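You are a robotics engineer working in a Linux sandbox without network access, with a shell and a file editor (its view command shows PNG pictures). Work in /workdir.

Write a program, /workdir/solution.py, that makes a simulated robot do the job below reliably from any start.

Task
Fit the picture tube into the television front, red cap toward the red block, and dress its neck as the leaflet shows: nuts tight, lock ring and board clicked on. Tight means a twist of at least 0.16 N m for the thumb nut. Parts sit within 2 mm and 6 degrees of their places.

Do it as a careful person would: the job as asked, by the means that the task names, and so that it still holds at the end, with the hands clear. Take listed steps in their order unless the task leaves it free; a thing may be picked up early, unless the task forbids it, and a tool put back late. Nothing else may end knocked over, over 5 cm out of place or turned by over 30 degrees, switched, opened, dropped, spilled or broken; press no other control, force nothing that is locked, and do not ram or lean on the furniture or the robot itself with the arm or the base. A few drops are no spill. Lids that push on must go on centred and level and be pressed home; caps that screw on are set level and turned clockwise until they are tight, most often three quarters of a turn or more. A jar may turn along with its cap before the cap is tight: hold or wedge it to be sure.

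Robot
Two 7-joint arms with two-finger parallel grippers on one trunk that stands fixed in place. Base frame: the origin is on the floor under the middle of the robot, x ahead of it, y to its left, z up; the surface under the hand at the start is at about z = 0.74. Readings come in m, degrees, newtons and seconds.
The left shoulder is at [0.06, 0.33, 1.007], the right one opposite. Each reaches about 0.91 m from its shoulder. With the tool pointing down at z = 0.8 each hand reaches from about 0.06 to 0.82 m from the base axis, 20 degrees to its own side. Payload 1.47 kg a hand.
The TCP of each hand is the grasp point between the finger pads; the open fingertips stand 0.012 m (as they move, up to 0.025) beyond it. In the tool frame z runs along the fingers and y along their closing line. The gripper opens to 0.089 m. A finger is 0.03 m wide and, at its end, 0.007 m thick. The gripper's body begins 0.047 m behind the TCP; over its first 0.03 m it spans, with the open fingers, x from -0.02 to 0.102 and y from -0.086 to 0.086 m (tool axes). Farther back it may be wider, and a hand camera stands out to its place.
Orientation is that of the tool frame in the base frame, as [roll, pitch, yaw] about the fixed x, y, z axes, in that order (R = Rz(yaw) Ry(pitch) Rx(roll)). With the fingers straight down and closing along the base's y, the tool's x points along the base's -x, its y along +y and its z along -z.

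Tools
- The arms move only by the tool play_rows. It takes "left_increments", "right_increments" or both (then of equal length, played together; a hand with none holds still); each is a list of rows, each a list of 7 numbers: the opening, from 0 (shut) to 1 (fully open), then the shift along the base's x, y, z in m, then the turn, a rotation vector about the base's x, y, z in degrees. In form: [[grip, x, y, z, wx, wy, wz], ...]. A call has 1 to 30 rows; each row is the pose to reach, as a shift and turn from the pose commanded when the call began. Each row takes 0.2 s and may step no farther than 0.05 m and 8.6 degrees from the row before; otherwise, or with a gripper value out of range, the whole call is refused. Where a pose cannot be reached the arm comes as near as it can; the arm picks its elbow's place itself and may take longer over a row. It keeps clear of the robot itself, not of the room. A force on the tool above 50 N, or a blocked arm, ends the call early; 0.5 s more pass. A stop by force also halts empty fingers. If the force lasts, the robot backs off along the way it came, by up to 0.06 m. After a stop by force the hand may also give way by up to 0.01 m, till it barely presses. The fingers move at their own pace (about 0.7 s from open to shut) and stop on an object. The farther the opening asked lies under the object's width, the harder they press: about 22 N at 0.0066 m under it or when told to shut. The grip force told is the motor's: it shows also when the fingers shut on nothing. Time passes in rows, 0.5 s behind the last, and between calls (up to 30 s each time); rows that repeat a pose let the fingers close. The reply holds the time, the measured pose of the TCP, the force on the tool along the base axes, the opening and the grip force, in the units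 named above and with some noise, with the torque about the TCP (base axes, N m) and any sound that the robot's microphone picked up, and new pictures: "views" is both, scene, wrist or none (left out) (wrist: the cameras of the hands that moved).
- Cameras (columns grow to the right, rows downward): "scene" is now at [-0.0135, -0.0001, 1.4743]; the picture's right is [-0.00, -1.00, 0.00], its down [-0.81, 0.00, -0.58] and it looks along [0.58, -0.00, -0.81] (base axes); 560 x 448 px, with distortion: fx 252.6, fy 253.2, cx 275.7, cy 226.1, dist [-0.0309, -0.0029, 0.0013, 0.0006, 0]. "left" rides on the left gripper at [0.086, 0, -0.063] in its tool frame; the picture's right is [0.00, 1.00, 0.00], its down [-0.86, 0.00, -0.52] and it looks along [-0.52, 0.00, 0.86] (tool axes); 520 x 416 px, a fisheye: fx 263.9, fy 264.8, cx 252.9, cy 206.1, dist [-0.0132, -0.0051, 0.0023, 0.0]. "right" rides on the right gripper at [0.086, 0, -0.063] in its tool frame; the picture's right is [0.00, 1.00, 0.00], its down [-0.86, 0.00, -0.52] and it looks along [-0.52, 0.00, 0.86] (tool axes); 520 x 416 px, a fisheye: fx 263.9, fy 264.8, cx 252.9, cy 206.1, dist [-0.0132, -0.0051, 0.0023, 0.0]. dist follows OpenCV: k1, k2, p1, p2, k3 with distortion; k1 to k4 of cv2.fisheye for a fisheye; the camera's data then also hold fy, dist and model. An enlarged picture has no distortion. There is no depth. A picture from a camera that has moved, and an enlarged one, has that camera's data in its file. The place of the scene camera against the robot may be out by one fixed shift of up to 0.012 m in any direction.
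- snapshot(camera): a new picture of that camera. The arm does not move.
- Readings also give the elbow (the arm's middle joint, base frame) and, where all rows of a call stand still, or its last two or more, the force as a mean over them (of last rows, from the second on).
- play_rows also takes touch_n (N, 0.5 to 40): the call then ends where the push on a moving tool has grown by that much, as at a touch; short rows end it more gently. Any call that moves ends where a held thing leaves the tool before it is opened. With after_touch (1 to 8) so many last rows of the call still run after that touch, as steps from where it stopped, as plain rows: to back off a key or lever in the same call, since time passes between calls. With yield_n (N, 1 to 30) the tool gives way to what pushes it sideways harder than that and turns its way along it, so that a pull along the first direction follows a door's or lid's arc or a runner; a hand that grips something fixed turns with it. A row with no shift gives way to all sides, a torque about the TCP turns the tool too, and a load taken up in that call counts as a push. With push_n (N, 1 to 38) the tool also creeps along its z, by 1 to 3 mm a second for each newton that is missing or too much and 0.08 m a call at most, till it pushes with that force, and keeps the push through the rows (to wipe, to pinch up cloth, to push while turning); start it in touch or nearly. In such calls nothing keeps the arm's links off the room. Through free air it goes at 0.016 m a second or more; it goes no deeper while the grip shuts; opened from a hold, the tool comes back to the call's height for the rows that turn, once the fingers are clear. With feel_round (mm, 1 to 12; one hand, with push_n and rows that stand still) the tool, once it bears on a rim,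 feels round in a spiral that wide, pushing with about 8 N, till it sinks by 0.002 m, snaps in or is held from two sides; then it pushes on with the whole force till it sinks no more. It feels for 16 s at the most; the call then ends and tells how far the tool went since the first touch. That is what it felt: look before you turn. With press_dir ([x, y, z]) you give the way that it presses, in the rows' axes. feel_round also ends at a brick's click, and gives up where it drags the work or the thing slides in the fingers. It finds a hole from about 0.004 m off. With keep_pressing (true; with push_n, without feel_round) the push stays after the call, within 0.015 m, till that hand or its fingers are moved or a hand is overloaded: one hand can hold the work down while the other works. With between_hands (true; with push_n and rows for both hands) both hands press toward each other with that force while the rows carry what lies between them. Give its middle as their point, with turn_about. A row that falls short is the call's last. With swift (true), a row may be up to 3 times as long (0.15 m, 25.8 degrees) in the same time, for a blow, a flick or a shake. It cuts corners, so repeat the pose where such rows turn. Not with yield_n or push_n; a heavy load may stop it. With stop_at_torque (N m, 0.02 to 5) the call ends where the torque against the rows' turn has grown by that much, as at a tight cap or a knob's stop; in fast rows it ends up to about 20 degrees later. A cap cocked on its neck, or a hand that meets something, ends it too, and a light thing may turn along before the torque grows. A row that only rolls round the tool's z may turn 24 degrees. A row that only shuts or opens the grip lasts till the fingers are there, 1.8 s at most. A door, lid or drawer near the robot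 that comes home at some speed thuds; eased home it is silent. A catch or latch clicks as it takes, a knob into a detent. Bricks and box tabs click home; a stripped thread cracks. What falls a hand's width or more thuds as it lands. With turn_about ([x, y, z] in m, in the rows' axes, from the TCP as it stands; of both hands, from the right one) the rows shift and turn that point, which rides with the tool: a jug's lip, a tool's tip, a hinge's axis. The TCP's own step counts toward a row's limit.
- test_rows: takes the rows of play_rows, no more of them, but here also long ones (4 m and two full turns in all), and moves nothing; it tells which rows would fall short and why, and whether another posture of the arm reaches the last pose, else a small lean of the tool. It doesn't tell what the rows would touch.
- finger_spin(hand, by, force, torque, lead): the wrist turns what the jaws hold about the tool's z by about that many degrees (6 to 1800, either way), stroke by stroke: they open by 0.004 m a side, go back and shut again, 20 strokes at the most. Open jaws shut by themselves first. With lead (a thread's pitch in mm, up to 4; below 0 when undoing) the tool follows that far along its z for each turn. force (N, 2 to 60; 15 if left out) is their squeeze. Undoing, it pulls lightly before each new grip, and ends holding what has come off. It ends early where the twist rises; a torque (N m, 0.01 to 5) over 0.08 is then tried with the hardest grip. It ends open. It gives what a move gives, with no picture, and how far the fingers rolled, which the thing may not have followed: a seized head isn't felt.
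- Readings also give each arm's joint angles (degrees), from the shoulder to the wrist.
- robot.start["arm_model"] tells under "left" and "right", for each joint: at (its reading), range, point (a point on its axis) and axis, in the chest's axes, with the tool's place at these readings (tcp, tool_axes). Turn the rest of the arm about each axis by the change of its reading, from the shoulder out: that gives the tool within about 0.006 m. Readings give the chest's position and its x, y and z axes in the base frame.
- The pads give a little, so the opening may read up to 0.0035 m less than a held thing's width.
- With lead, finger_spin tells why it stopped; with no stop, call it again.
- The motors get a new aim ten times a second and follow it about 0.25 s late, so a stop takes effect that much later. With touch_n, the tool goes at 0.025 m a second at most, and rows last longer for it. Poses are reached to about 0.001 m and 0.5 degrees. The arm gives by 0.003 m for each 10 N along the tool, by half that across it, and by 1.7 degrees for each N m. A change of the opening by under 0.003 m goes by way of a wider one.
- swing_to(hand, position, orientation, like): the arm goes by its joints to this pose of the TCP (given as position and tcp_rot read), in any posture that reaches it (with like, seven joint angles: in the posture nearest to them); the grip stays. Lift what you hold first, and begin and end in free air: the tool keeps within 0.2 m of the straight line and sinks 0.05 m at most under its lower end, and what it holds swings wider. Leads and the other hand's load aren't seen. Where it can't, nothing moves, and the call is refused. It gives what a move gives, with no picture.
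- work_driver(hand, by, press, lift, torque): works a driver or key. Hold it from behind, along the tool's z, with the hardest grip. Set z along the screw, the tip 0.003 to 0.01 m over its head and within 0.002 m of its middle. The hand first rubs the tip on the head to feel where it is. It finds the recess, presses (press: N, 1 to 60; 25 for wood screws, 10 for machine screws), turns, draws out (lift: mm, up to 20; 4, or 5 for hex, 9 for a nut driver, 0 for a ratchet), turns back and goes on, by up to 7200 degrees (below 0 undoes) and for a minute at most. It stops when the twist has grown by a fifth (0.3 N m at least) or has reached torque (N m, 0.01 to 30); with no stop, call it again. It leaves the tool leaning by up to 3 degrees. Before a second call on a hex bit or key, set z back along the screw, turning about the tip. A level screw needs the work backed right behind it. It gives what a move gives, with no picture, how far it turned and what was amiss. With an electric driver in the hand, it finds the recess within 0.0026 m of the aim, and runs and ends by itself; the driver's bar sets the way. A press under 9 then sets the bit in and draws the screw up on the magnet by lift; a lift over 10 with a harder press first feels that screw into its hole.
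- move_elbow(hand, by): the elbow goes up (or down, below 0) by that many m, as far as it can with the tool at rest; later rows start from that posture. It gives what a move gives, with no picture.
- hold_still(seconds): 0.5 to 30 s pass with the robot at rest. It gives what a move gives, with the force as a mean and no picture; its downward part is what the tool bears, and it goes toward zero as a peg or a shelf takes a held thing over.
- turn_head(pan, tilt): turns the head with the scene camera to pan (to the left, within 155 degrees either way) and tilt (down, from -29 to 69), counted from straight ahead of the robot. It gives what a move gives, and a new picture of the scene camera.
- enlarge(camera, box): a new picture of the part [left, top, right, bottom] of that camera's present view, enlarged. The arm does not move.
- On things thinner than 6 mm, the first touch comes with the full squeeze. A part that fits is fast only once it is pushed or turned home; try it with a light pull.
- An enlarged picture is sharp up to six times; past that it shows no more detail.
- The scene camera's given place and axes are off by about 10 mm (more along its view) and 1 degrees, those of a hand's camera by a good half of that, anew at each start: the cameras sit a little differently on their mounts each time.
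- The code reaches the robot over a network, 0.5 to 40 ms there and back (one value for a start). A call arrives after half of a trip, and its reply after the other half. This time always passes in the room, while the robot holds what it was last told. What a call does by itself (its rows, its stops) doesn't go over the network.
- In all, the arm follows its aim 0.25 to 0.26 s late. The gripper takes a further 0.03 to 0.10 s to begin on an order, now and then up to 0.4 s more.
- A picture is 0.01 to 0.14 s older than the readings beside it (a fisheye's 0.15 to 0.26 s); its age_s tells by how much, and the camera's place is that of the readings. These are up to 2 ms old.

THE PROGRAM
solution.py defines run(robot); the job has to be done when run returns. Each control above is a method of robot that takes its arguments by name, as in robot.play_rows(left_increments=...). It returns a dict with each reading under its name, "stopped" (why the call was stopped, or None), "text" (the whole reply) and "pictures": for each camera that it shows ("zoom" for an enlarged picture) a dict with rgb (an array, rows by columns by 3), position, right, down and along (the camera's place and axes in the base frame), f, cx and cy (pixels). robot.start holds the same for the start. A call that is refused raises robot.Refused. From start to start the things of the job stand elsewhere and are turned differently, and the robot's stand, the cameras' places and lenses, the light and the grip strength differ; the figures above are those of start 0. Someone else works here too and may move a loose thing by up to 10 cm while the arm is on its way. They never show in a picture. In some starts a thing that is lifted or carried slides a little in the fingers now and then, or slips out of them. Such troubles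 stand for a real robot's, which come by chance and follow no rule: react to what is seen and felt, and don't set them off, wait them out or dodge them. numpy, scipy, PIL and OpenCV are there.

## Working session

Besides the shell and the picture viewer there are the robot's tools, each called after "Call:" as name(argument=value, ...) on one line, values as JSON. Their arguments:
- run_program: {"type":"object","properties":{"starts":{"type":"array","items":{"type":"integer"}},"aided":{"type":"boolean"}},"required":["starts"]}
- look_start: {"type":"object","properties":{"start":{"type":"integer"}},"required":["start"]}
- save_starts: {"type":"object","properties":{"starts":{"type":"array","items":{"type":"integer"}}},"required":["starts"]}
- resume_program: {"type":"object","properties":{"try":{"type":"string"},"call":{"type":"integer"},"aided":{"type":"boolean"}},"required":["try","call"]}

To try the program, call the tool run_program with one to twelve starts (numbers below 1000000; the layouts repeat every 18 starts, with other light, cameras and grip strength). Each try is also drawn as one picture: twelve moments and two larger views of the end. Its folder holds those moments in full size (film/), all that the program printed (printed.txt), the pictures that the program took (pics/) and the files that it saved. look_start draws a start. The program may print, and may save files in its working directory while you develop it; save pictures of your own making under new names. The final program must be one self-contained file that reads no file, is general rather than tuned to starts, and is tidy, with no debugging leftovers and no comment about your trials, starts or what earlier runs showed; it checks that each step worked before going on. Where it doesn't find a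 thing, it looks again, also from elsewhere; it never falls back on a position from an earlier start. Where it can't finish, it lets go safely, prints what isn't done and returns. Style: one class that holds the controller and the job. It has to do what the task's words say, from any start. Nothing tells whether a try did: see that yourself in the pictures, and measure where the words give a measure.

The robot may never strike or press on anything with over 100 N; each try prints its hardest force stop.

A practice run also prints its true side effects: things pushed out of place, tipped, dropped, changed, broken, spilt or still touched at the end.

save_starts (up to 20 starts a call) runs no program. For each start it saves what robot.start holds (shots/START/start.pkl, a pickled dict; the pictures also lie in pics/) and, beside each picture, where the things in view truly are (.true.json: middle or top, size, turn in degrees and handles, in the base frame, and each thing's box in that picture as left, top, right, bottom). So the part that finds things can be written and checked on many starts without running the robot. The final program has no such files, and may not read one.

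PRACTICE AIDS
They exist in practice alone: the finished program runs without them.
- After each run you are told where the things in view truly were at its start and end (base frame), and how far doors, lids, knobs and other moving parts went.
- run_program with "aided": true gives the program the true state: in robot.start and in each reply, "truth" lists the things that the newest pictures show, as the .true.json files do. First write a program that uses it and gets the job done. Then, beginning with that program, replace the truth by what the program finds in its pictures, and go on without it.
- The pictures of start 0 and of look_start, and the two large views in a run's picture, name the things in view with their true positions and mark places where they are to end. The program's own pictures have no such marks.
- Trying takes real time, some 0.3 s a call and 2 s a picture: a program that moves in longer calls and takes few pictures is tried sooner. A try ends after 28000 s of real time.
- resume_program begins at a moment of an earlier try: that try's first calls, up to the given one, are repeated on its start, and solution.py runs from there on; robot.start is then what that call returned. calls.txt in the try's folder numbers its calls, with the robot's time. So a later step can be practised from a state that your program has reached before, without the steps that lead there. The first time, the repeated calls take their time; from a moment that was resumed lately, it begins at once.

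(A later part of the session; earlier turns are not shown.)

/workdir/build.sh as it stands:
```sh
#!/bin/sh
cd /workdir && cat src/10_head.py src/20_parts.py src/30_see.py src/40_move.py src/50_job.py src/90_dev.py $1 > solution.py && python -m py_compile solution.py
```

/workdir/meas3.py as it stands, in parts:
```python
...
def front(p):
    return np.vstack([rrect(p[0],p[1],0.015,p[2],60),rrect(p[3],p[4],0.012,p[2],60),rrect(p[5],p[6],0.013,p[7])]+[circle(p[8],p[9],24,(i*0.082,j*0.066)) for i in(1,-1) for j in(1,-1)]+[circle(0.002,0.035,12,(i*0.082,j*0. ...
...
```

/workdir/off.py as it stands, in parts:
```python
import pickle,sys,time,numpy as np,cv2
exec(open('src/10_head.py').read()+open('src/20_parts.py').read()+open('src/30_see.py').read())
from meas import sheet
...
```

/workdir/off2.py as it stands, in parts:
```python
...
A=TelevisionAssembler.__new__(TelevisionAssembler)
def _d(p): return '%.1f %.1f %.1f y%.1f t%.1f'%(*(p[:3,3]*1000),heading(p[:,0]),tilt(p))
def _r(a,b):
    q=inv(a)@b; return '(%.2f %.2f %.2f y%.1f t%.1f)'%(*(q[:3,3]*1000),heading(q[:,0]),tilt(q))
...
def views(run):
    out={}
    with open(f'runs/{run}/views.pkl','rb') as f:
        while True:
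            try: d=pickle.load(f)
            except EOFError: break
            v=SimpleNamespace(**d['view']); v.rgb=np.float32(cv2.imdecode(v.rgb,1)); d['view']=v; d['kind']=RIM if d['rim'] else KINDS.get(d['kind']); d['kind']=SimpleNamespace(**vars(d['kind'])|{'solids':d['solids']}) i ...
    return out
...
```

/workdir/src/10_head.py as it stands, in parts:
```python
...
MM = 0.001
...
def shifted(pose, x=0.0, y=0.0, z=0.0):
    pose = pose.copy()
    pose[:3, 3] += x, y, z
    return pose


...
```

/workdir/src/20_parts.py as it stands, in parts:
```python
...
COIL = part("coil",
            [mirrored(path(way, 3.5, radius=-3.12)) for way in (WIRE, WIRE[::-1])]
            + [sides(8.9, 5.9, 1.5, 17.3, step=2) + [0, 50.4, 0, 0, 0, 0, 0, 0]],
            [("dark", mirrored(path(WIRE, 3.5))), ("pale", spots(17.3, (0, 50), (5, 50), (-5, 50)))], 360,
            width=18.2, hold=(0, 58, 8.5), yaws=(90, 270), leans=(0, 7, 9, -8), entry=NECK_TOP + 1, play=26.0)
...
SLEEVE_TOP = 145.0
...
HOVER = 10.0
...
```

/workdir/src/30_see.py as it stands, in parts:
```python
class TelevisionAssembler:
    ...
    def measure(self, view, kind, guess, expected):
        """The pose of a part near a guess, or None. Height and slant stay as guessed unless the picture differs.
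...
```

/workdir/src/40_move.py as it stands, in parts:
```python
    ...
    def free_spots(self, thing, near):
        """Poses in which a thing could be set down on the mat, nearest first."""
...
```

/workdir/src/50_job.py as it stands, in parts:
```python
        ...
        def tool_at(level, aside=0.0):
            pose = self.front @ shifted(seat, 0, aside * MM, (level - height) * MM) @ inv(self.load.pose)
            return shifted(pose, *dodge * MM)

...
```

```bash
cd /workdir; cat > t5.py <<'EOF'
from off2 import *
from off2 import _d,_r
for run in ('018_start31','018_start21','018_start22','017_start3'):
  V=views(run)
  for i,d in V.items():
    if d.kind is None or d.kind.name!='coil': continue
    print(run[4:],i,'H' if d.held else ' ','old',_r(d.guess,d.pose),end=' ')
    exp=d.held or d.guess[2,3]>0.77
    A.note=lambda view,kind,guess,score,kept,ks,free,fs,pose: print('sc %.2f'%score,'%.2f %.2f'%(ks,fs),'F' if pose is free else ' ',_r(guess,pose),_d(pose))
    A.measure(d.view,COIL,d.guess,exp)
EOF
python t5.py
```

```text
start31 39   old (1.06 -20.71 0.51 y-0.6 t2.1) sc 1.04 0.45 0.86 F (-0.42 -24.98 -1.18 y0.5 t4.3) 613.8 -242.5 745.5 y-157.9 t4.3
start31 40 H old (-0.75 0.30 0.00 y-1.8 t0.0) sc 0.74 0.64 0.78 F (0.87 -4.19 -1.75 y-0.6 t2.7) 476.8 168.2 946.2 y-118.0 t2.8
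start31 42 H old (-0.02 0.02 -0.00 y0.0 t0.0) sc 0.72 0.62 0.78 F (1.75 -4.38 -1.92 y1.1 t2.4) 472.8 169.6 945.0 y-116.2 t2.6
start31 44 H old (-0.01 0.04 0.01 y0.1 t0.0) sc 0.72 0.55 0.80 F (1.79 -4.36 -2.09 y1.1 t2.3) 472.7 168.0 943.7 y-116.3 t2.5
start31 46 H old (-0.66 0.53 1.00 y0.5 t0.6) sc 0.73 0.51 0.76 F (1.71 -4.35 -2.36 y0.9 t2.0) 472.1 168.0 944.5 y-116.1 t2.3
start31 48   old (-8.33 15.67 0.81 y-113.8 t1.9) sc 0.76 0.25 0.28 F (-10.15 15.19 -1.94 y-113.6 t1.5) 411.0 166.3 744.8 y171.5 t1.5
start31 49   old (-26.18 26.08 3.13 y-0.8 t2.0) sc 0.75 0.30 0.36 F (-23.48 26.70 3.31 y0.2 t1.7) 546.9 186.5 750.0 y-118.6 t1.7
start31 50   old (-22.07 18.38 1.74 y-0.6 t1.9) sc 0.75 0.24 0.36 F (-28.01 20.42 8.00 y-0.9 t5.0) 543.6 193.5 754.7 y-119.7 t5.0
start31 51   old (-23.39 26.43 3.21 y0.2 t1.6) sc 0.76 0.27 0.35 F (-27.48 19.09 0.45 y3.6 t7.2) 542.1 193.6 747.2 y-115.2 t7.2
start31 52   old (-24.20 16.19 -2.19 y-1.1 t1.2) sc 0.74 0.24 0.32 F (-23.28 26.40 2.94 y-0.2 t2.3) 546.5 186.4 749.6 y-119.0 t2.3
start31 53   old (30.13 22.61 3.62 y-1.3 t4.7) sc 0.72 0.27 0.35 F (-27.01 12.96 1.57 y5.0 t3.5) 536.5 196.2 748.3 y-113.8 t3.5
start31 54   old (-26.46 26.15 2.94 y-0.0 t1.8) sc 0.74 0.28 0.34 F (-23.42 26.31 2.79 y-0.0 t1.8) 546.5 186.6 749.5 y-118.8 t1.8
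start21 33   old (8.68 20.35 0.00 y3.8 t0.0) sc 1.64 0.80 0.81   (8.68 20.36 0.00 y3.8 t0.0) 569.2 -401.2 747.1 y65.0 t0.0
start21 34   old (0.96 0.59 0.00 y0.4 t0.0) sc 1.32 0.91 0.89   (0.95 0.59 0.00 y0.4 t0.0) 281.9 17.2 746.8 y-179.6 t0.0
start21 35 H old (-3.65 9.32 1.98 y-7.6 t1.5) sc 0.83 0.68 0.74   (0.71 0.06 -0.00 y-0.0 t0.0) 465.4 14.2 946.3 y-93.1 t0.2
start21 36   old (0.38 -0.25 0.00 y-0.0 t0.0) sc 1.42 0.77 0.91   (0.40 -0.24 0.00 y0.0 t0.0) 535.4 192.3 746.8 y-0.2 t0.0
start21 37 H old (0.44 7.96 0.10 y-0.4 t3.1) sc 0.86 0.73 0.75   (0.58 -0.31 -0.00 y-0.2 t0.0) 463.6 13.8 946.4 y-92.6 t0.1
start21 39 H old (0.26 -7.35 -0.26 y0.4 t3.3) sc 0.78 0.48 0.68 F (-2.22 -3.69 4.37 y-0.5 t1.5) 460.4 17.5 951.2 y-93.3 t1.4
start21 41 H old (-4.47 8.39 1.60 y-7.6 t1.0) sc 0.81 0.76 0.74   (-0.09 -0.06 0.00 y-0.1 t0.0) 464.2 13.6 946.6 y-92.7 t0.1
start21 42   old (-0.57 -0.65 0.00 y-0.1 t0.0) sc 1.40 0.77 0.89   (-0.58 -0.65 0.00 y-0.1 t0.0) 533.3 191.5 746.8 y0.2 t0.0
start21 43 H old (0.48 1.23 0.00 y-0.2 t0.0) sc 0.85 0.72 0.76   (0.55 0.27 -0.00 y-0.0 t0.0) 462.3 14.7 946.3 y-92.7 t0.3
start21 45   old (-0.17 -0.54 0.00 y0.1 t0.0) sc 1.52 0.73 0.74   (-0.17 -0.54 0.00 y0.1 t0.0) 462.6 15.1 780.8 y-92.6 t0.0
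start22 35   old (-5.94 -2.32 0.00 y-0.7 t0.0) sc 1.58 0.89 0.89   (-5.95 -2.32 0.00 y-0.7 t0.0) 611.3 -196.4 746.9 y-123.1 t0.0
start22 36   old (-0.35 1.77 0.23 y-0.1 t1.4) sc 1.19 0.73 0.78   (-0.41 -0.02 0.00 y-0.1 t0.0) 341.4 142.5 746.9 y-135.2 t0.0
start22 37 H old (0.49 0.96 -0.01 y0.7 t0.0) sc 0.79 0.58 0.77 F (0.14 -2.36 -0.18 y0.6 t1.4) 511.2 170.7 947.3 y-90.5 t1.1
start22 38   old (-0.11 -2.22 0.00 y-0.1 t0.0) sc 1.36 0.72 0.82 F (0.48 -2.72 -1.50 y0.4 t1.3) 566.5 338.8 745.4 y0.3 t1.3
start22 39 H old (0.29 -0.19 0.00 y0.0 t0.0) sc 0.82 0.62 0.63   (0.29 -0.18 0.00 y-0.0 t0.0) 513.3 170.6 946.6 y-91.0 t0.1
start22 41   old (-0.43 0.30 0.00 y-0.1 t0.0) sc 1.53 0.85 0.90   (-0.44 0.30 0.00 y-0.1 t0.0) 514.2 171.0 780.9 y-91.4 t0.0
start3 43   old (19.30 8.52 0.00 y1.5 t0.0) sc 1.67 0.86 0.86   (19.30 8.52 0.00 y1.5 t0.0) 569.6 -400.2 747.8 y66.3 t0.0
start3 44   old (-0.52 3.12 0.00 y-0.8 t0.0) sc 1.35 0.89 0.91   (-0.65 0.04 0.00 y-0.9 t0.0) 307.2 139.2 747.8 y178.9 t0.0
start3 45 H old (0.60 -2.98 -0.00 y0.2 t0.0) sc 0.72 0.62 0.78   (0.58 -2.97 -0.00 y0.2 t0.0) 463.5 15.1 948.0 y-90.5 t0.2
start3 47   old (0.02 -0.13 0.00 y0.2 t0.0) sc 1.55 0.73 0.74   (0.02 -0.13 0.00 y0.2 t0.0) 466.1 14.6 781.8 y-90.1 t0.0
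```

```bash
cd /workdir; kill -- -$(cat /tmp/bash_jobs.1000/51018919c4a9/pid); sleep 1; cat /tmp/bash_jobs.1000/51018919c4a9/stdout; timeout 120 python -u t8.py
```

```text
0 448.0 53.0 747.0 y86.0 t0.0 coil r5.3/9 | FAIL purp | FAIL purp | red  r5.7 | red  r3.0
```

```bash
cd /workdir; cat > ed.py <<'EOF'
def sub(f,a,b):
    f='/workdir/src/'+{'H':'10_head.py','P':'20_parts.py','S':'30_see.py','M':'40_move.py','J':'50_job.py','D':'90_dev.py'}[f]
    s=open(f).read(); assert s.count(a)==1,(f,a,s.count(a)); open(f,'w').write(s.replace(a,b,1))
EOF
python - <<'EOF'
from ed import sub
sub('P','rest=0.0, snaps=False','rest=0.0, drop=0.0, snaps=False')
sub('P','yaws=(0, 180), rest=8.0)','yaws=(0, 180), rest=8.0, drop=5.5)')
sub('P','hold=(0, 0, -2.5), rest=8.0)','hold=(0, 0, -2.5), rest=8.0, drop=4.0)')
sub('M','goals = [self.front @ seat for seat in seats]','goals = [shifted(self.front @ seat, z=thing.kind.drop * MM) for seat in seats]')
sub('M','lift = thing.kind.entry + HOVER - seats[0][2, 3] / MM','lift = thing.kind.entry + HOVER - thing.kind.drop - seats[0][2, 3] / MM')
sub('J','end = np.clip(clear, height, SLEEVE_TOP - 2) if kind.rest else height','end = np.clip(clear, height + kind.drop, SLEEVE_TOP - 2) if kind.drop else height')
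sub('J','tool_at(end if kind.rest else end - 2','tool_at(end if kind.drop else end - 2')
sub('M','for spot in self.free_spots(thing, self.front[:2, 3] * [0.7, 0.5]):','for spot in islice(self.free_spots(thing, self.front[:2, 3] * [0.7, 0.5]), 600):')
EOF
timeout 400 python -u t8.py
```

```text
0 448.0 53.0 747.0 y86.0 t0.0 coil r5.3/9 | purp r6.1 | purp r5.0 | red  r3.9
1 565.0 15.0 747.0 y-90.0 t0.0 coil r3.9/7 | purp r6.1 | purp r5.1 | red  l3.9
2 515.0 65.0 747.0 y-90.0 t0.0 coil r6.2/7 | purp r6.1 | purp r5.1 | red  l3.9
3 465.0 15.0 747.0 y-90.0 t0.0 coil r3.2> l3.0/9 | purp r6.1 | purp r5.1 | red  l3.9
4 515.0 173.0 747.0 y-90.0 t0.0 coil r5.0> l3.2/9 | purp l6.3 | purp l5.4 | red  l4.2 | red  l3.4
5 515.0 165.0 747.0 y-90.0 t0.0 coil r8.2> l3.2/9 | purp l6.3 | purp r5.2 | red  r4.1 | red  r3.2
6 515.0 65.0 747.0 y-90.0 t0.0 purp r6.1 | purp r5.1 | red  l3.9
7 465.0 15.0 747.0 y-90.0 t0.0 coil r10.9/7 | purp r6.1 | purp r5.1 | red  r3.9
8 465.0 166.0 747.0 y-90.0 t0.0 coil l3.7/9 | purp r6.2 | purp r5.1 | red  r4.0 | red  r3.1
9 465.0 15.0 747.0 y-90.0 t0.0 coil r4.2/9 | purp r6.1 | purp r5.1 | red  r3.9
10 615.0 65.0 747.0 y-90.0 t0.0 coil r6.1/8> l4.6/7 | yoke r3.1/8 | purp l6.2 | purp r6.0/8 | red  l4.1 | red  r4.1/8
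11 461.0 21.0 747.0 y-90.0 t0.0 coil r4.6/9 | purp r6.1 | purp r5.1 | red  r3.9 | red  r3.9
12 565.0 65.0 747.0 y-90.0 t0.0 coil r7.2/8> l2.8/9 | purp r6.1 | purp r5.1 | red  l3.9
13 479.0 168.0 747.0 y-116.0 t0.0 coil r6.3/9 | purp r6.0 | purp r5.0 | red  r3.9
14 510.0 75.0 747.0 y-90.0 t0.0 coil r3.5/9 | purp r6.2 | purp r5.1 | red  l3.9
15 495.0 59.0 747.0 y58.0 t0.0 coil r4.0> r3.5/9 | purp r6.1 | purp r4.9 | red  r3.8
16 452.0 101.0 747.0 y135.0 t0.0 coil r3.3> l3.1/9 | purp l6.4 | purp l5.1 | red  l3.9 | red  l3.1
17 507.0 169.0 747.0 y-90.0 t0.0 coil r3.5> l3.2/9 | purp r6.2 | purp r5.1 | red  r4.0 | red  r3.0
```

```bash
cd /workdir; ./build.sh; python -m pyflakes solution.py 2>/dev/null | head
```

```text
(no output)
```

Call:
run_program(starts=[43,46])

```text
start 43: the program ran to its end; ended at 1416 s after 579 calls; force stops 0; side effects: none; picture: runs/020_start43/film.png
truly, at the start (base frame, m): television front middle [0.465, 0.015, 0.764], turned -90.0 degrees; picture tube middle [0.488, 0.29, 0.839], turned -175.0 degrees; degaussing coil middle [0.595, -0.313, 0.755], turned -84.0 degrees; deflection yoke middle [0.3, -0.072, 0.781], turned 29.0 degrees; purple magnet ring middle [0.34, -0.24, 0.756], turned 0.0 degrees; purple magnet ring middle [0.415, -0.31, 0.756], turned 0.0 degrees; red magnet ring middle [0.415, -0.17, 0.756], turned 0.0 degrees; red magnet ring middle [0.34, -0.31, 0.756], turned 0.0 degrees; blue magnet ring middle [0.415, -0.38, 0.756], turned 0.0 degrees; blue magnet ring middle [0.34, -0.17, 0.756], turned 0.0 degrees; spacer ring middle [0.415, -0.24, 0.756], turned -90.0 degrees; thumb nut middle [0.356, 0.38, 0.757], turned -26.0 degrees; thumb nut middle [0.339, 0.288, 0.757], turned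 -134.0 degrees; thumb nut middle [0.34, 0.245, 0.757], turned -90.0 degrees; thumb nut middle [0.34, 0.185, 0.757], turned -90.0 degrees; lock ring middle [0.34, -0.38, 0.753], turned -90.0 degrees
truly, at the end (base frame, m): television front middle [0.465, 0.015, 0.764], turned -91.0 degrees; picture tube middle [0.465, 0.014, 0.843], turned -90.0 degrees; degaussing coil middle [0.466, 0.014, 0.789], turned -90.0 degrees; deflection yoke middle [0.466, 0.014, 0.859], turned 59.0 degrees; purple magnet ring middle [0.466, 0.014, 0.869], turned 90.0 degrees; purple magnet ring middle [0.466, 0.014, 0.866], turned 90.0 degrees; red magnet ring middle [0.466, 0.014, 0.875], turned 92.0 degrees; red magnet ring middle [0.466, 0.014, 0.872], turned 90.0 degrees; blue magnet ring middle [0.466, 0.014, 0.878], turned 89.0 degrees; blue magnet ring middle [0.466, 0.014, 0.881], turned 89.0 degrees; spacer ring middle [0.465, 0.014, 0.884], turned -61.0 degrees; thumb nut middle [0.398, -0.066, 0.783], turned -161.0 degrees; thumb nut middle [0.532, 0.096, 0.783], turned 168.0 degrees; thumb nut middle [0.53, -0.068, 0.783], turned -128.0 degrees; thumb nut middle [0.4, 0.098, 0.783], turned -96.0 degrees; lock ring middle [0.465, 0.014, 0.894], turned -30.0 degrees

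start 46: the program ran to its end; ended at 694 s after 332 calls; force stops 0; side effects: none; picture: runs/020_start46/film.png
truly, at the start (base frame, m): television front middle [0.615, 0.065, 0.764], turned -90.0 degrees; picture tube middle [0.635, 0.325, 0.839], turned -90.0 degrees; degaussing coil middle [0.77, -0.288, 0.754], turned 115.0 degrees; deflection yoke middle [0.684, -0.1, 0.781], turned 124.0 degrees; purple magnet ring middle [0.49, -0.19, 0.756], turned 0.0 degrees; purple magnet ring middle [0.565, -0.26, 0.756], turned 0.0 degrees; red magnet ring middle [0.565, -0.12, 0.756], turned 0.0 degrees; red magnet ring middle [0.49, -0.26, 0.756], turned 0.0 degrees; blue magnet ring middle [0.565, -0.33, 0.756], turned 0.0 degrees; blue magnet ring middle [0.49, -0.12, 0.756], turned 0.0 degrees; spacer ring middle [0.565, -0.19, 0.756], turned -90.0 degrees; thumb nut middle [0.49, 0.415, 0.757], turned -90.0 degrees; thumb nut middle [0.49, 0.355, 0.757], turned -90.0 degrees; thumb nut middle [0.474, 0.3, 0.757], turned -30.0 degrees; thumb nut middle [0.49, 0.235, 0.757], turned -90.0 degrees; lock ring middle [0.49, -0.33, 0.753], turned -90.0 degrees
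truly, at the end (base frame, m): television front middle [0.616, 0.065, 0.764], turned -90.0 degrees; picture tube middle [0.615, 0.064, 0.843], turned -90.0 degrees; degaussing coil middle [0.77, -0.288, 0.754], turned 115.0 degrees; deflection yoke middle [0.684, -0.1, 0.781], turned 124.0 degrees; purple magnet ring middle [0.49, -0.19, 0.756], turned 0.0 degrees; purple magnet ring middle [0.565, -0.26, 0.756], turned 0.0 degrees; red magnet ring middle [0.565, -0.12, 0.756], turned 0.0 degrees; red magnet ring middle [0.49, -0.26, 0.756], turned 0.0 degrees; blue magnet ring middle [0.565, -0.33, 0.756], turned 0.0 degrees; blue magnet ring middle [0.49, -0.12, 0.756], turned 0.0 degrees; spacer ring middle [0.565, -0.19, 0.756], turned -90.0 degrees; thumb nut middle [0.682, 0.147, 0.783], turned -128.0 degrees; thumb nut middle [0.55, 0.147, 0.783], turned -125.0 degrees; thumb nut middle [0.682, -0.017, 0.783], turned -99.0 degrees; thumb nut middle [0.55, -0.017, 0.783], turned -131.0 degrees; lock ring middle [0.49, -0.33, 0.753], turned -90.0 degrees
Stopped: no hand can bring the coil to its place. Not done: coil, yoke, purple ring, purple ring, red ring, red ring, blue ring, blue ring, spacer, lock ring, board.
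```

```bash
cd /workdir; cat > lg.sh <<'EOF'
#!/bin/sh
# short log: lg.sh run
grep -v "search\|television front sc" runs/$1/log.txt | sed -e 's/ kept / k/; s/ free / f/; s/ @ .*//' | cut -c1-${2:-170}
EOF
chmod +x lg.sh; ./lg.sh 020_start43 260
```

```text
  65.8 calib right [-7.1   3.79  1.26  0.21 -0.15 -0.3 ] rms 0.27 in 0.99 464.8 15.2 746.8 y-90.0 t0.0
 102.5 calib left [  6.49  -5.42 -11.79  -0.31   0.29  -0.43] rms 0.31 in 0.99 464.8 15.4 746.8 y-90.1 t0.0
 102.5 ===== picture tube (0, 0, 4)
 102.5 plan picture tube left cost 0.47 tw -52>68 lean 0  0.0s
 106.9   see#11 picture tube sc 1.17 k(7.29 6.69 0.00 y0.9 t0.0) 0.92 f(0.12 0.08 -0.03 y0.0 t0.1) 0.94 
 106.9 plan picture tube left cost 0.34 tw -50>68 lean 0  0.0s
 128.0   see#12 picture tube sc 0.96 k(-0.56 -0.12 -0.00 y0.1 t0.0) 0.86 f(-0.08 0.02 -0.63 y0.0 t0.3) 0.85 
 128.0   load change (-0.56 -0.12 -0.00 y0.1 t0.0) w 21.9 F 24.4
 138.4   insert picture tube left -0.13 drop 0.0 clicked False F [-0.5, -0.4, -5.0]
 141.8   see#14 picture tube sc 1.03 k(1.31 -0.06 0.00 y0.3 t0.0) 0.92 f(0.04 -0.02 -0.40 y0.0 t0.1) 0.92 
 141.8   PLACED (1.31 -0.06 0.00 y0.3 t0.0)
 141.8 ===== thumb nut (82.0, 66.0, 32)
 141.8 plan thumb nut right cost 0.22 tw 11>-59 lean 0  0.1s
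 159.1   see#15 thumb nut sc 1.80 k(-0.82 -9.60 0.00 y-0.0 t0.0) 1.00 f(-0.01 0.05 0.09 y-0.0 t0.0) 1.00 
 159.1 plan thumb nut left cost 0.04 tw -28>-20 lean 0  0.1s
 172.4   see#16 thumb nut sc 1.54 k(0.24 0.47 0.00 y-0.2 t0.0) 1.00 f(0.44 -0.27 0.93 y0.0 t0.3) 1.00 
 172.4 plan thumb nut left cost 0.12 tw -28>-20 lean 0  0.2s
 189.7   see#17 thumb nut sc 1.59 k(0.42 0.29 0.00 y0.2 t0.0) 0.98 f(-0.26 0.05 -0.18 y0.2 t0.3) 0.98 
 189.7   load change (0.42 0.29 0.00 y0.2 t0.0) w 23.0 F 24.5
 195.6   insert thumb nut left -0.13 drop 0.0 clicked False F [0.0, -0.1, 0.2]
 279.0   tighten span 285 2099:0.03 2108:-0.05 2117:-0.02 2126:-0.01 2135:0.03 2144:0.00 2153:0.03 2162:0.02 2171:0.02 2180:0.01 2189:0.12 2198:0.06 2207:0.29
 282.0   see#19 thumb nut sc 1.71 k(1.39 -0.81 0.00 y7.2 t0.0) 0.95 f(-0.27 0.81 -1.36 y-0.1 t0.4) 0.95 
 282.0   PLACED (1.39 -0.81 0.00 y7.2 t0.0)
 282.0 ===== thumb nut (-82.0, -66.0, 32)
 282.0 plan thumb nut right cost 0.17 tw 43>68 lean 0  0.2s
 296.6   see#20 thumb nut sc 1.79 k(-4.63 -6.48 0.00 y-0.1 t0.0) 1.00 f(0.03 0.37 0.54 y-0.1 t0.0) 1.00 
 296.6 plan thumb nut right cost 0.14 tw 43>68 lean 0  0.1s
 309.8   see#21 thumb nut sc 1.53 k(0.05 0.07 0.00 y-0.7 t0.0) 0.98 f(0.05 0.16 0.21 y0.1 t0.2) 0.99 
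 309.8   load change (0.05 0.07 0.00 y-0.7 t0.0) w 22.1 F 23.9
 315.8   insert thumb nut left -0.43 drop 0.0 clicked False F [-1.9, -1.1, -0.2]
 405.7   tighten span 225 2099:0.02 2108:0.00 2117:0.03 2126:-0.02 2135:0.02 2144:0.08 2153:0.11 2162:0.21 2171:0.13 2180:0.04 2189:-0.07 2198:0.21 2207:0.31
 408.7   see#23 thumb nut sc 1.58 k(1.63 0.63 0.00 y9.1 t0.0) 0.90 f(-0.49 0.25 -0.96 y-0.2 t0.1) 0.90 
 408.7   PLACED (1.63 0.63 0.00 y9.1 t0.0)
 408.7 ===== thumb nut (-82.0, 66.0, 32)
 408.7 plan thumb nut left cost 0.20 tw -27>-34 lean 0  0.1s
 421.7   see#24 thumb nut sc 0.06 k(-25.67 27.70 0.00 y-15.7 t0.0) 0.12 f(0.00 -0.00 0.00 y-0.1 t0.0) 0.12 
 421.7 plan thumb nut right cost 0.03 tw 24>18 lean 0  0.1s
 436.0   see#25 thumb nut sc 1.80 k(-2.50 -11.30 0.00 y0.3 t0.0) 1.00 f(0.00 0.37 0.49 y0.0 t0.1) 1.00 
 436.0 plan thumb nut right cost 0.02 tw 25>18 lean 0  0.1s
 450.2   see#26 thumb nut sc 1.56 k(0.04 0.35 -0.00 y10.9 t0.0) 0.98 f(-0.06 -0.04 0.03 y0.2 t0.3) 0.95 
 450.2   load change (0.04 0.35 -0.00 y10.9 t0.0) w 22.5 F 24.1
 456.8   insert thumb nut left 0.16 drop 0.0 clicked False F [0.1, 0.7, -1.9]
 540.7   tighten span 285 2099:0.00 2108:0.00 2117:0.04 2126:0.03 2135:0.03 2144:-0.01 2153:0.00 2162:0.03 2171:0.00 2180:0.02 2189:0.05 2198:0.11 2207:0.20 2216:0.31
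 544.7   see#28 thumb nut sc 1.62 k(0.84 0.04 0.00 y3.6 t0.0) 0.93 f(-0.55 0.14 -0.95 y-0.1 t0.1) 0.93 
 544.7   PLACED (0.84 0.04 0.00 y3.6 t0.0)
 544.7 ===== thumb nut (82.0, -66.0, 32)
 552.6 plan thumb nut left cost 0.18 tw -29>-71 lean 0  0.1s
 575.3   see#29 thumb nut sc 1.89 k(-1.86 -11.05 0.00 y1.1 t0.0) 1.00 f(0.26 -0.11 0.62 y0.2 t0.3) 1.00 
 575.3 plan thumb nut left cost 0.19 tw -26>-71 lean 0  0.2s
 591.0   see#30 thumb nut sc 1.47 k(-0.06 0.54 -0.00 y-7.7 t0.0) 0.92 f(0.11 -0.10 0.18 y0.0 t0.2) 0.93 
 591.0   load change (-0.06 0.54 -0.00 y-7.7 t0.0) w 21.1 F 24.0
 597.9   insert thumb nut left -0.50 drop 0.0 clicked False F [-0.4, -0.3, -0.1]
 684.5   tighten span 225 2099:0.01 2108:0.01 2117:0.03 2126:0.04 2135:0.01 2144:0.04 2153:0.02 2162:0.09 2171:0.10 2180:0.23 2189:0.32
 687.9   see#32 thumb nut sc 1.60 k(1.08 -0.80 0.00 y4.3 t0.0) 0.85 f(-0.57 0.68 -1.45 y0.4 t0.1) 0.85 
 687.9   PLACED (1.08 -0.80 0.00 y4.3 t0.0)
 699.5 neck [[0.88, 0.55, 0.0], [0.66, 0.4, 0.0]]
 699.5 ===== coil (0, 0, 34)
 699.5 plan coil right cost 11.70 tw 5>-37 lean 7  0.0s
 711.8   see#35 coil sc 1.15 k(-7.25 -5.64 0.00 y-1.2 t0.0) 0.65 f(-0.09 0.74 -0.19 y-0.2 t1.2) 0.72 FREE
 711.8 plan coil right cost 11.10 tw 4>-37 lean 7  0.0s
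 730.8 plan coil right cost 11.10 tw 4>-37 lean 7  0.0s
 736.0   see#36 coil sc 1.17 k(0.21 13.44 -0.05 y-1.2 t0.1) 0.45 f(2.08 -10.52 -7.66 y4.7 t6.4) 0.62 FREE
 736.0 plan coil right cost 12.19 tw 6>-37 lean 7  0.0s
 751.1 plan coil right cost 12.19 tw 6>-37 lean 7  0.0s
 756.7   see#37 coil sc 1.07 k(1.24 -1.63 -0.31 y0.6 t0.1) 0.63 f(-0.32 0.22 1.96 y-1.1 t2.3) 0.72 FREE
 756.7 plan coil right cost 12.33 tw 6>-37 lean 7  0.0s
 772.8   see#38 coil sc 0.65 k(-0.06 -2.02 -0.22 y0.2 t0.0) 0.34 f(-2.02 6.26 8.46 y-2.3 t4.0) 0.71 FREE
 772.8   load change (-2.11 4.22 8.23 y-2.1 t4.0) w 18.4 F 23.9
 784.7   see#39 coil sc 0.70 k(0.50 0.68 0.01 y0.5 t0.0) 0.71 f(0.53 -0.43 -1.74 y0.2 t1.5) 0.87 FREE
 784.7   load change (1.04 0.26 -1.73 y0.7 t1.5) w 17.7 F 23.9
 806.8   insert coil left 34.78 drop 0.0 clicked False F [0.5, 0.5, -0.3]
 813.3   see#41 coil sc 0.66 k(0.09 0.94 0.00 y0.3 t0.0) 0.52 f(0.53 -0.05 -3.47 y0.6 t3.9) 0.83 FREE
 813.3   load change (0.61 0.90 -3.47 y0.9 t3.9) w 17.7 F 23.8
 839.1   insert coil left 2.16 drop 0.0 clicked False F [1.3, -0.7, -1.8]
 847.6   see#43 coil sc 0.77 k(0.20 -0.01 -0.00 y-0.0 t0.0) 0.73 f(0.01 0.02 -0.06 y0.6 t0.3) 0.74 
 847.6   load change (0.20 -0.01 -0.00 y-0.0 t0.0) w 17.7 F 23.8
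 873.6   insert coil left 0.26 drop 0.0 clicked False F [0.7, -0.3, -0.3]
 878.4   see#45 coil sc 1.58 k(-0.22 2.81 0.00 y0.8 t0.0) 0.70 f(-0.00 0.06 0.41 y-0.0 t0.4) 0.81 
 878.4   PLACED (-0.22 2.81 0.00 y0.8 t0.0)
 882.9   see#47 coil sc 1.63 k(0.27 2.62 0.00 y0.8 t0.0) 0.86 f(-0.20 0.12 0.55 y-0.1 t0.2) 0.88 
 882.9   PLACED (0.27 2.62 0.00 y0.8 t0.0)
 882.9 plan coil right cost 4.10 tw -36>-37 lean 9  0.0s
 889.2   see#48 coil sc 1.59 k(-0.55 -0.02 0.00 y0.0 t0.0) 0.83 f(-0.01 -0.00 0.20 y-0.0 t0.3) 0.83 
 889.2 plan coil right cost 4.03 tw -36>-37 lean 9  0.0s
 916.3   see#49 coil sc 0.76 k(0.13 0.12 -0.02 y0.1 t0.0) 0.63 f(-0.06 0.58 -0.40 y-0.2 t1.0) 0.77 FREE
 916.3   load change (0.07 0.70 -0.42 y-0.2 t1.0) w 18.1 F 23.9
 916.3   see#50 coil sc 0.78 k(-0.03 0.03 -0.00 y0.0 t0.0) 0.76 f(0.05 -0.16 0.32 y0.1 t0.5) 0.65 
 916.3   load change (-0.03 0.03 -0.00 y0.0 t0.0) w 18.1 F 23.9
 947.3   insert coil left 0.34 drop 0.0 clicked False F [0.2, -0.7, 0.6]
 952.1   see#52 coil sc 1.56 k(-0.08 -1.53 0.00 y0.3 t0.0) 0.83 f(-0.00 0.07 0.19 y-0.0 t0.2) 0.78 
 952.1   PLACED (-0.08 -1.53 0.00 y0.3 t0.0)
 952.1 ===== yoke (0, 0, 78)
 952.1 plan yoke left cost 2.00 tw -31>-23 lean 0  0.8s
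 966.6   see#53 yoke sc 1.10 k(0.78 0.95 0.00 y0.0 t0.0) 0.91 f(-0.19 0.19 -0.12 y0.0 t0.2) 0.92 
 966.6 plan yoke left cost 2.00 tw -31>-23 lean 0  0.7s
 985.1   see#54 yoke sc 0.72 k(0.51 -0.42 -0.00 y0.0 t0.0) 0.71 f(-0.06 0.55 -0.37 y-0.0 t0.3) 0.84 
 985.1   load change (0.51 -0.42 -0.00 y-0.0 t0.0) w 28.5 F 24.4
1003.5   insert yoke left 0.20 drop 0.0 clicked False F [0.2, 0.0, -0.3]
1007.0   see#56 yoke sc 1.02 k(-0.26 0.08 0.00 y-0.0 t0.0) 0.72 f(-0.20 0.20 -0.01 y0.0 t0.3) 0.71 
1007.0   PLACED (-0.26 0.08 0.00 y-0.0 t0.0)
1007.0 ===== purple ring (0, 0, 118)
1007.0 plan purple ring right cost 5.55 tw -2>49 lean 0  0.0s
1018.0   see#57 purple ring sc 1.78 k(-1.55 5.24 0.00 y0.2 t0.0) 0.98 f(-0.05 0.01 -0.07 y-0.0 t0.1) 0.97 
1018.0 plan purple ring right cost 6.54 tw -3>49 lean 0  0.0s
1036.2   see#58 purple ring sc 1.54 k(-1.13 0.01 0.00 y-0.1 t0.0) 0.84 f(0.29 -0.05 0.30 y0.0 t1.2) 0.91 
1036.2   load change (-1.13 0.01 0.00 y-0.1 t0.0) w 40.8 F 24.1
1049.4   insert purple ring left 0.10 drop 5.5 clicked False F [-0.3, 0.7, 0.5]
1053.0   see#60 purple ring sc 0.97 k(0.30 -0.17 0.00 y-0.4 t0.0) 0.75 f(-0.46 0.05 0.82 y0.7 t7.8) 0.68 
1053.0   PLACED (0.30 -0.17 0.00 y-0.4 t0.0)
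1053.0 ===== purple ring (0, 0, 121)
1053.0 plan purple ring right cost 5.13 tw -17>49 lean 0  0.0s
1059.5   see#61 purple ring sc 1.79 k(0.17 3.39 0.00 y0.1 t0.0) 0.97 f(0.03 -0.00 0.05 y0.0 t0.1) 0.97 
1059.5 plan purple ring right cost 5.70 tw -18>49 lean 0  0.0s
1078.7   see#62 purple ring sc 1.54 k(0.24 0.00 -0.00 y0.2 t0.0) 0.91 f(0.04 0.01 0.05 y0.0 t0.7) 0.91 
1078.7   load change (0.24 0.00 -0.00 y0.2 t0.0) w 40.6 F 23.7
1092.5   insert purple ring left 0.60 drop 5.5 clicked False F [-0.2, 0.0, -0.3]
1095.9   see#64 purple ring sc 0.95 k(0.46 0.22 0.00 y5.1 t0.0) 0.54 f(-0.78 0.10 -0.53 y15.1 t5.2) 0.56 
1095.9   PLACED (0.46 0.22 0.00 y5.1 t0.0)
1100.0   see#66 purple ring sc 1.15 k(0.31 0.17 0.00 y-0.4 t0.0) 0.76 f(0.92 -1.13 2.50 y-0.4 t2.9) 0.76 
1100.0   PLACED (0.31 0.17 0.00 y-0.4 t0.0)
1100.0 ===== red ring (0, 0, 124)
1100.0 plan red ring right cost 3.35 tw -3>49 lean 0  0.0s
1107.7   see#67 red ring sc 1.80 k(0.33 5.03 0.00 y0.1 t0.0) 0.99 f(0.12 -0.02 0.19 y0.0 t0.0) 0.99 
1107.7 plan red ring right cost 2.10 tw -4>49 lean 0  0.0s
1125.8   see#68 red ring sc 1.59 k(-0.21 -0.04 -0.00 y-0.1 t0.0) 0.81 f(0.30 0.03 0.38 y-0.0 t1.0) 0.89 
1125.8   load change (-0.21 -0.04 -0.00 y-0.1 t0.0) w 40.8 F 24.0
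1138.4   insert red ring left -0.00 drop 5.5 clicked False F [-0.9, -0.2, -0.3]
1141.8   see#70 red ring sc 0.94 k(0.50 0.00 0.00 y-0.0 t0.0) 0.96 f(-1.11 0.01 -0.59 y5.6 t6.9) 0.60 
1141.8   PLACED (0.50 0.00 0.00 y-0.0 t0.0)
1141.8 ===== red ring (0, 0, 127)
1141.8 plan red ring right cost 2.91 tw -24>49 lean 0  0.0s
1148.2   see#71 red ring sc 1.80 k(-3.22 3.08 0.00 y0.0 t0.0) 1.00 f(-0.05 0.00 -0.07 y0.0 t0.1) 1.00 
1148.2 plan red ring right cost 1.91 tw -24>49 lean 0  0.0s
1166.5   see#72 red ring sc 1.59 k(-1.35 0.03 0.00 y9.0 t0.0) 0.43 f(1.15 -0.26 1.54 y0.0 t0.2) 0.94 FREE
1166.5   load change (-0.17 -0.04 1.54 y9.0 t0.2) w 40.5 F 22.6
1176.6   insert red ring left 12.24 drop 5.5 clicked False F [0.4, -0.6, -0.5]
1180.1   see#74 red ring sc 1.61 k(0.05 0.01 -0.00 y-0.3 t0.0) 0.77 f(-0.08 0.02 0.03 y0.2 t0.9) 0.93 
1180.1   load change (0.05 0.01 -0.00 y-0.3 t0.0) w 40.5 F 22.7
1192.3   insert red ring left 0.44 drop 5.5 clicked False F [-0.3, 0.8, 0.0]
1195.8   see#76 red ring sc 0.94 k(-0.39 -0.50 0.00 y1.9 t0.0) 0.74 f(-0.67 0.03 -0.70 y0.3 t2.6) 0.69 
1195.8   PLACED (-0.39 -0.50 0.00 y1.9 t0.0)
1195.8 ===== blue ring (0, 0, 130)
1195.8 plan blue ring right cost 0.16 tw 9>49 lean 0  0.0s
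1202.9   see#77 blue ring sc 1.80 k(-1.56 7.00 0.00 y0.1 t0.0) 0.99 f(0.07 -0.01 0.11 y0.0 t0.0) 0.99 
1202.9 plan blue ring right cost 0.10 tw 8>49 lean 0  0.0s
1221.6   see#78 blue ring sc 1.58 k(0.12 -0.07 0.00 y-0.1 t0.0) 0.86 f(-0.01 0.00 -0.05 y-0.0 t0.4) 0.89 
1221.6   load change (0.12 -0.07 0.00 y-0.1 t0.0) w 40.5 F 23.9
1235.1   insert blue ring left -1.10 drop 5.5 clicked False F [-0.3, 0.3, -0.3]
1238.5   see#80 blue ring sc 1.04 k(-0.86 -0.15 0.00 y-0.1 t0.0) 0.88 f(-0.31 0.02 -0.76 y0.1 t0.7) 0.85 
1238.5   PLACED (-0.86 -0.15 0.00 y-0.1 t0.0)
1238.5 ===== blue ring (0, 0, 133)
1238.5 plan blue ring right cost 0.34 tw -29>49 lean 0  0.0s
1245.5   see#81 blue ring sc 1.79 k(-1.23 3.24 0.00 y0.0 t0.0) 0.99 f(-0.04 0.00 -0.06 y0.0 t0.1) 0.99 
1245.5 plan blue ring right cost 0.18 tw -30>49 lean 0  0.0s
1263.8   see#82 blue ring sc 1.55 k(-0.35 -0.00 0.00 y-0.2 t0.0) 0.92 f(0.01 -0.00 0.01 y0.0 t0.2) 0.92 
1263.8   load change (-0.35 -0.00 0.00 y-0.2 t0.0) w 40.7 F 23.4
1275.2   insert blue ring left 0.60 drop 5.5 clicked False F [0.4, 0.4, 1.0]
1278.6   see#84 blue ring sc 1.04 k(-0.52 -0.46 0.00 y0.0 t0.0) 0.68 f(-0.39 -0.03 -0.61 y0.2 t1.5) 0.70 
1278.6   PLACED (-0.52 -0.46 0.00 y0.0 t0.0)
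1278.6 ===== spacer (0, 0, 136)
1278.6 plan spacer left cost 0.03 tw -32>-23 lean 0  0.1s
1292.8   see#85 spacer sc 1.90 k(-0.60 3.11 0.00 y0.0 t0.0) 0.99 f(-0.02 0.46 -0.60 y0.0 t0.3) 0.99 
1292.8 plan spacer left cost 0.02 tw -32>-23 lean 0  0.1s
1310.2   see#86 spacer sc 1.25 k(0.38 0.02 0.00 y0.0 t0.0) 0.93 f(0.00 0.22 -0.21 y0.0 t1.1) 0.95 
1310.2   load change (0.38 0.02 0.00 y0.0 t0.0) w 38.7 F 24.7
1320.5   insert spacer left 0.21 drop 4.2 clicked False F [0.3, 0.4, 0.0]
1324.0   see#88 spacer sc 1.23 k(-0.23 -0.79 0.00 y0.0 t0.0) 0.96 f(-0.10 0.73 -1.38 y-0.0 t0.7) 0.97 
1324.0   PLACED (-0.23 -0.79 0.00 y0.0 t0.0)
1324.0 ===== lock ring (0, 0, 140)
1324.0 plan lock ring right cost 0.05 tw 11>19 lean 0  0.1s
1333.6   see#89 lock ring sc 1.58 k(0.26 6.98 0.00 y0.0 t0.0) 0.94 f(-0.16 0.03 -0.20 y0.0 t0.1) 0.94 
1333.6 plan lock ring right cost 0.02 tw 10>19 lean 0  0.0s
1350.0   see#90 lock ring sc 1.42 k(-1.08 0.09 -0.01 y-0.0 t0.0) 0.57 f(0.93 -0.17 1.02 y0.1 t0.5) 0.83 FREE
1350.0   load change (-0.15 -0.08 1.01 y0.1 t0.5) w 38.0 F 23.5
1363.1   insert lock ring left 0.31 drop 0.0 clicked True F [-2.8, -5.1, 12.3]
1367.4   see#92 lock ring sc 1.20 k(-0.36 -0.39 0.00 y0.0 t0.0) 0.77 f(0.35 -0.05 0.43 y-0.0 t0.5) 0.81 
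1367.4   PLACED (-0.36 -0.39 0.00 y0.0 t0.0)
1367.4 ===== board (0, 0, 180)
1367.4 plan board left cost 0.13 tw -14>-53 lean 0  0.0s
1378.2   see#93 board sc 1.28 k(-7.57 -15.39 0.00 y-0.3 t0.0) 0.77 f(-0.07 -0.03 -0.37 y0.2 t0.5) 0.76 
1378.2 plan board left cost 0.11 tw -13>37 lean 0  0.0s
1396.4   see#94 board sc 1.07 k(-0.59 -0.03 0.00 y-0.7 t0.0) 0.80 f(0.21 -0.54 0.13 y0.3 t2.9) 0.73 
1396.4   load change (-0.59 -0.03 0.00 y-0.7 t0.0) w 25.6 F 23.6
1406.5   !! left n17 {'touch_n': 16.0} at 466.6 14.0 968.0 y0.1 t0.1 err [0.7 0.3 7.8] F [-3.2, 3.1, 13.9] M [0.28, 0.1, 0.01] w 25.6 J7 36 snap   []
1406.5   insert board left 0.20 drop 0.0 clicked True F [-3.2, 3.1, 13.9]
1409.9   see#96 board sc 1.41 k(-0.11 0.49 0.00 y0.2 t0.0) 0.91 f(-0.08 -0.25 -0.39 y-0.1 t0.4) 0.89 
1409.9   PLACED (-0.11 0.49 0.00 y0.2 t0.0)
1416.0 end; cpu 205
```

```bash
cd /workdir; grep "search coil\|tighten\|!!" runs/020_start46/log.txt | cut -c1-300; tail -8 runs/020_start46/log.txt | cut -c1-250
```

```text
  15.0   search coil 1.64 755 -295
 269.1   tighten span 285 2099:0.00 2108:-0.07 2117:-0.02 2126:0.02 2135:0.00 2144:0.01 2153:0.07 2162:0.03 2171:-0.02 2180:-0.01 2189:0.00 2198:0.09 2207:0.07 2216:0.21 2225:0.31
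 416.3   tighten span 150 2099:0.02 2108:0.05 2117:-0.05 2126:0.04 2135:-0.01 2144:0.02 2153:-0.06 2162:0.02 2171:0.03 2180:-0.01 2189:0.00 2198:0.02 2207:0.06 2216:0.12 2225:0.07 2234:0.22 2243:0.30
 541.3   tighten span 240 2099:0.02 2108:-0.06 2117:-0.02 2126:0.04 2135:0.00 2144:0.05 2153:0.00 2162:0.03 2171:0.04 2180:0.03 2189:0.02 2198:-0.03 2207:0.01 2216:0.04 2225:-0.01 2234:0.02 2243:0.06 2252:0.15 2261:0.26
 668.2   tighten span 210 2099:0.07 2108:0.06 2117:-0.04 2126:0.02 2135:0.00 2144:0.02 2153:-0.01 2162:-0.01 2171:-0.02 2180:0.07 2189:0.17 2198:0.15 2207:0.01 2216:-0.07 2225:0.19 2234:0.32
 668.2   tighten span 210 2099:0.07 2108:0.06 2117:-0.04 2126:0.02 2135:0.00 2144:0.02 2153:-0.01 2162:-0.01 2171:-0.02 2180:0.07 2189:0.17 2198:0.15 2207:0.01 2216:-0.07 2225:0.19 2234:0.32
 672.5   see#35 thumb nut sc 1.58 kept (-0.00 -0.66 0.00 y3.9 t0.0) 0.85 free (-0.03 0.54 -0.89 y-0.1 t0.1) 0.86  @ 549.7 -17.6 774.2 y-25.9 t0.0
 672.5   PLACED (-0.00 -0.66 0.00 y3.9 t0.0)
 678.4   see#36 television front sc 0.00 kept (0.07 -0.06 0.00 y0.1 t0.0) 0.87 free (0.00 0.00 0.00 y-0.0 t0.0) 0.87 FREE @ 615.8 65.1 747.2 y-89.7 t0.0
 683.6   see#37 television front sc 0.00 kept (0.06 0.08 0.00 y0.0 t0.0) 0.89 free (0.00 0.00 0.00 y-0.0 t0.0) 0.89 FREE @ 615.9 65.0 747.2 y-89.7 t0.0
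 683.6 neck [[1.1, -0.59, 0.0], [1.07, -0.49, 0.0]]
 683.6 ===== coil (0, 0, 34)
 693.5 end; cpu 64
```

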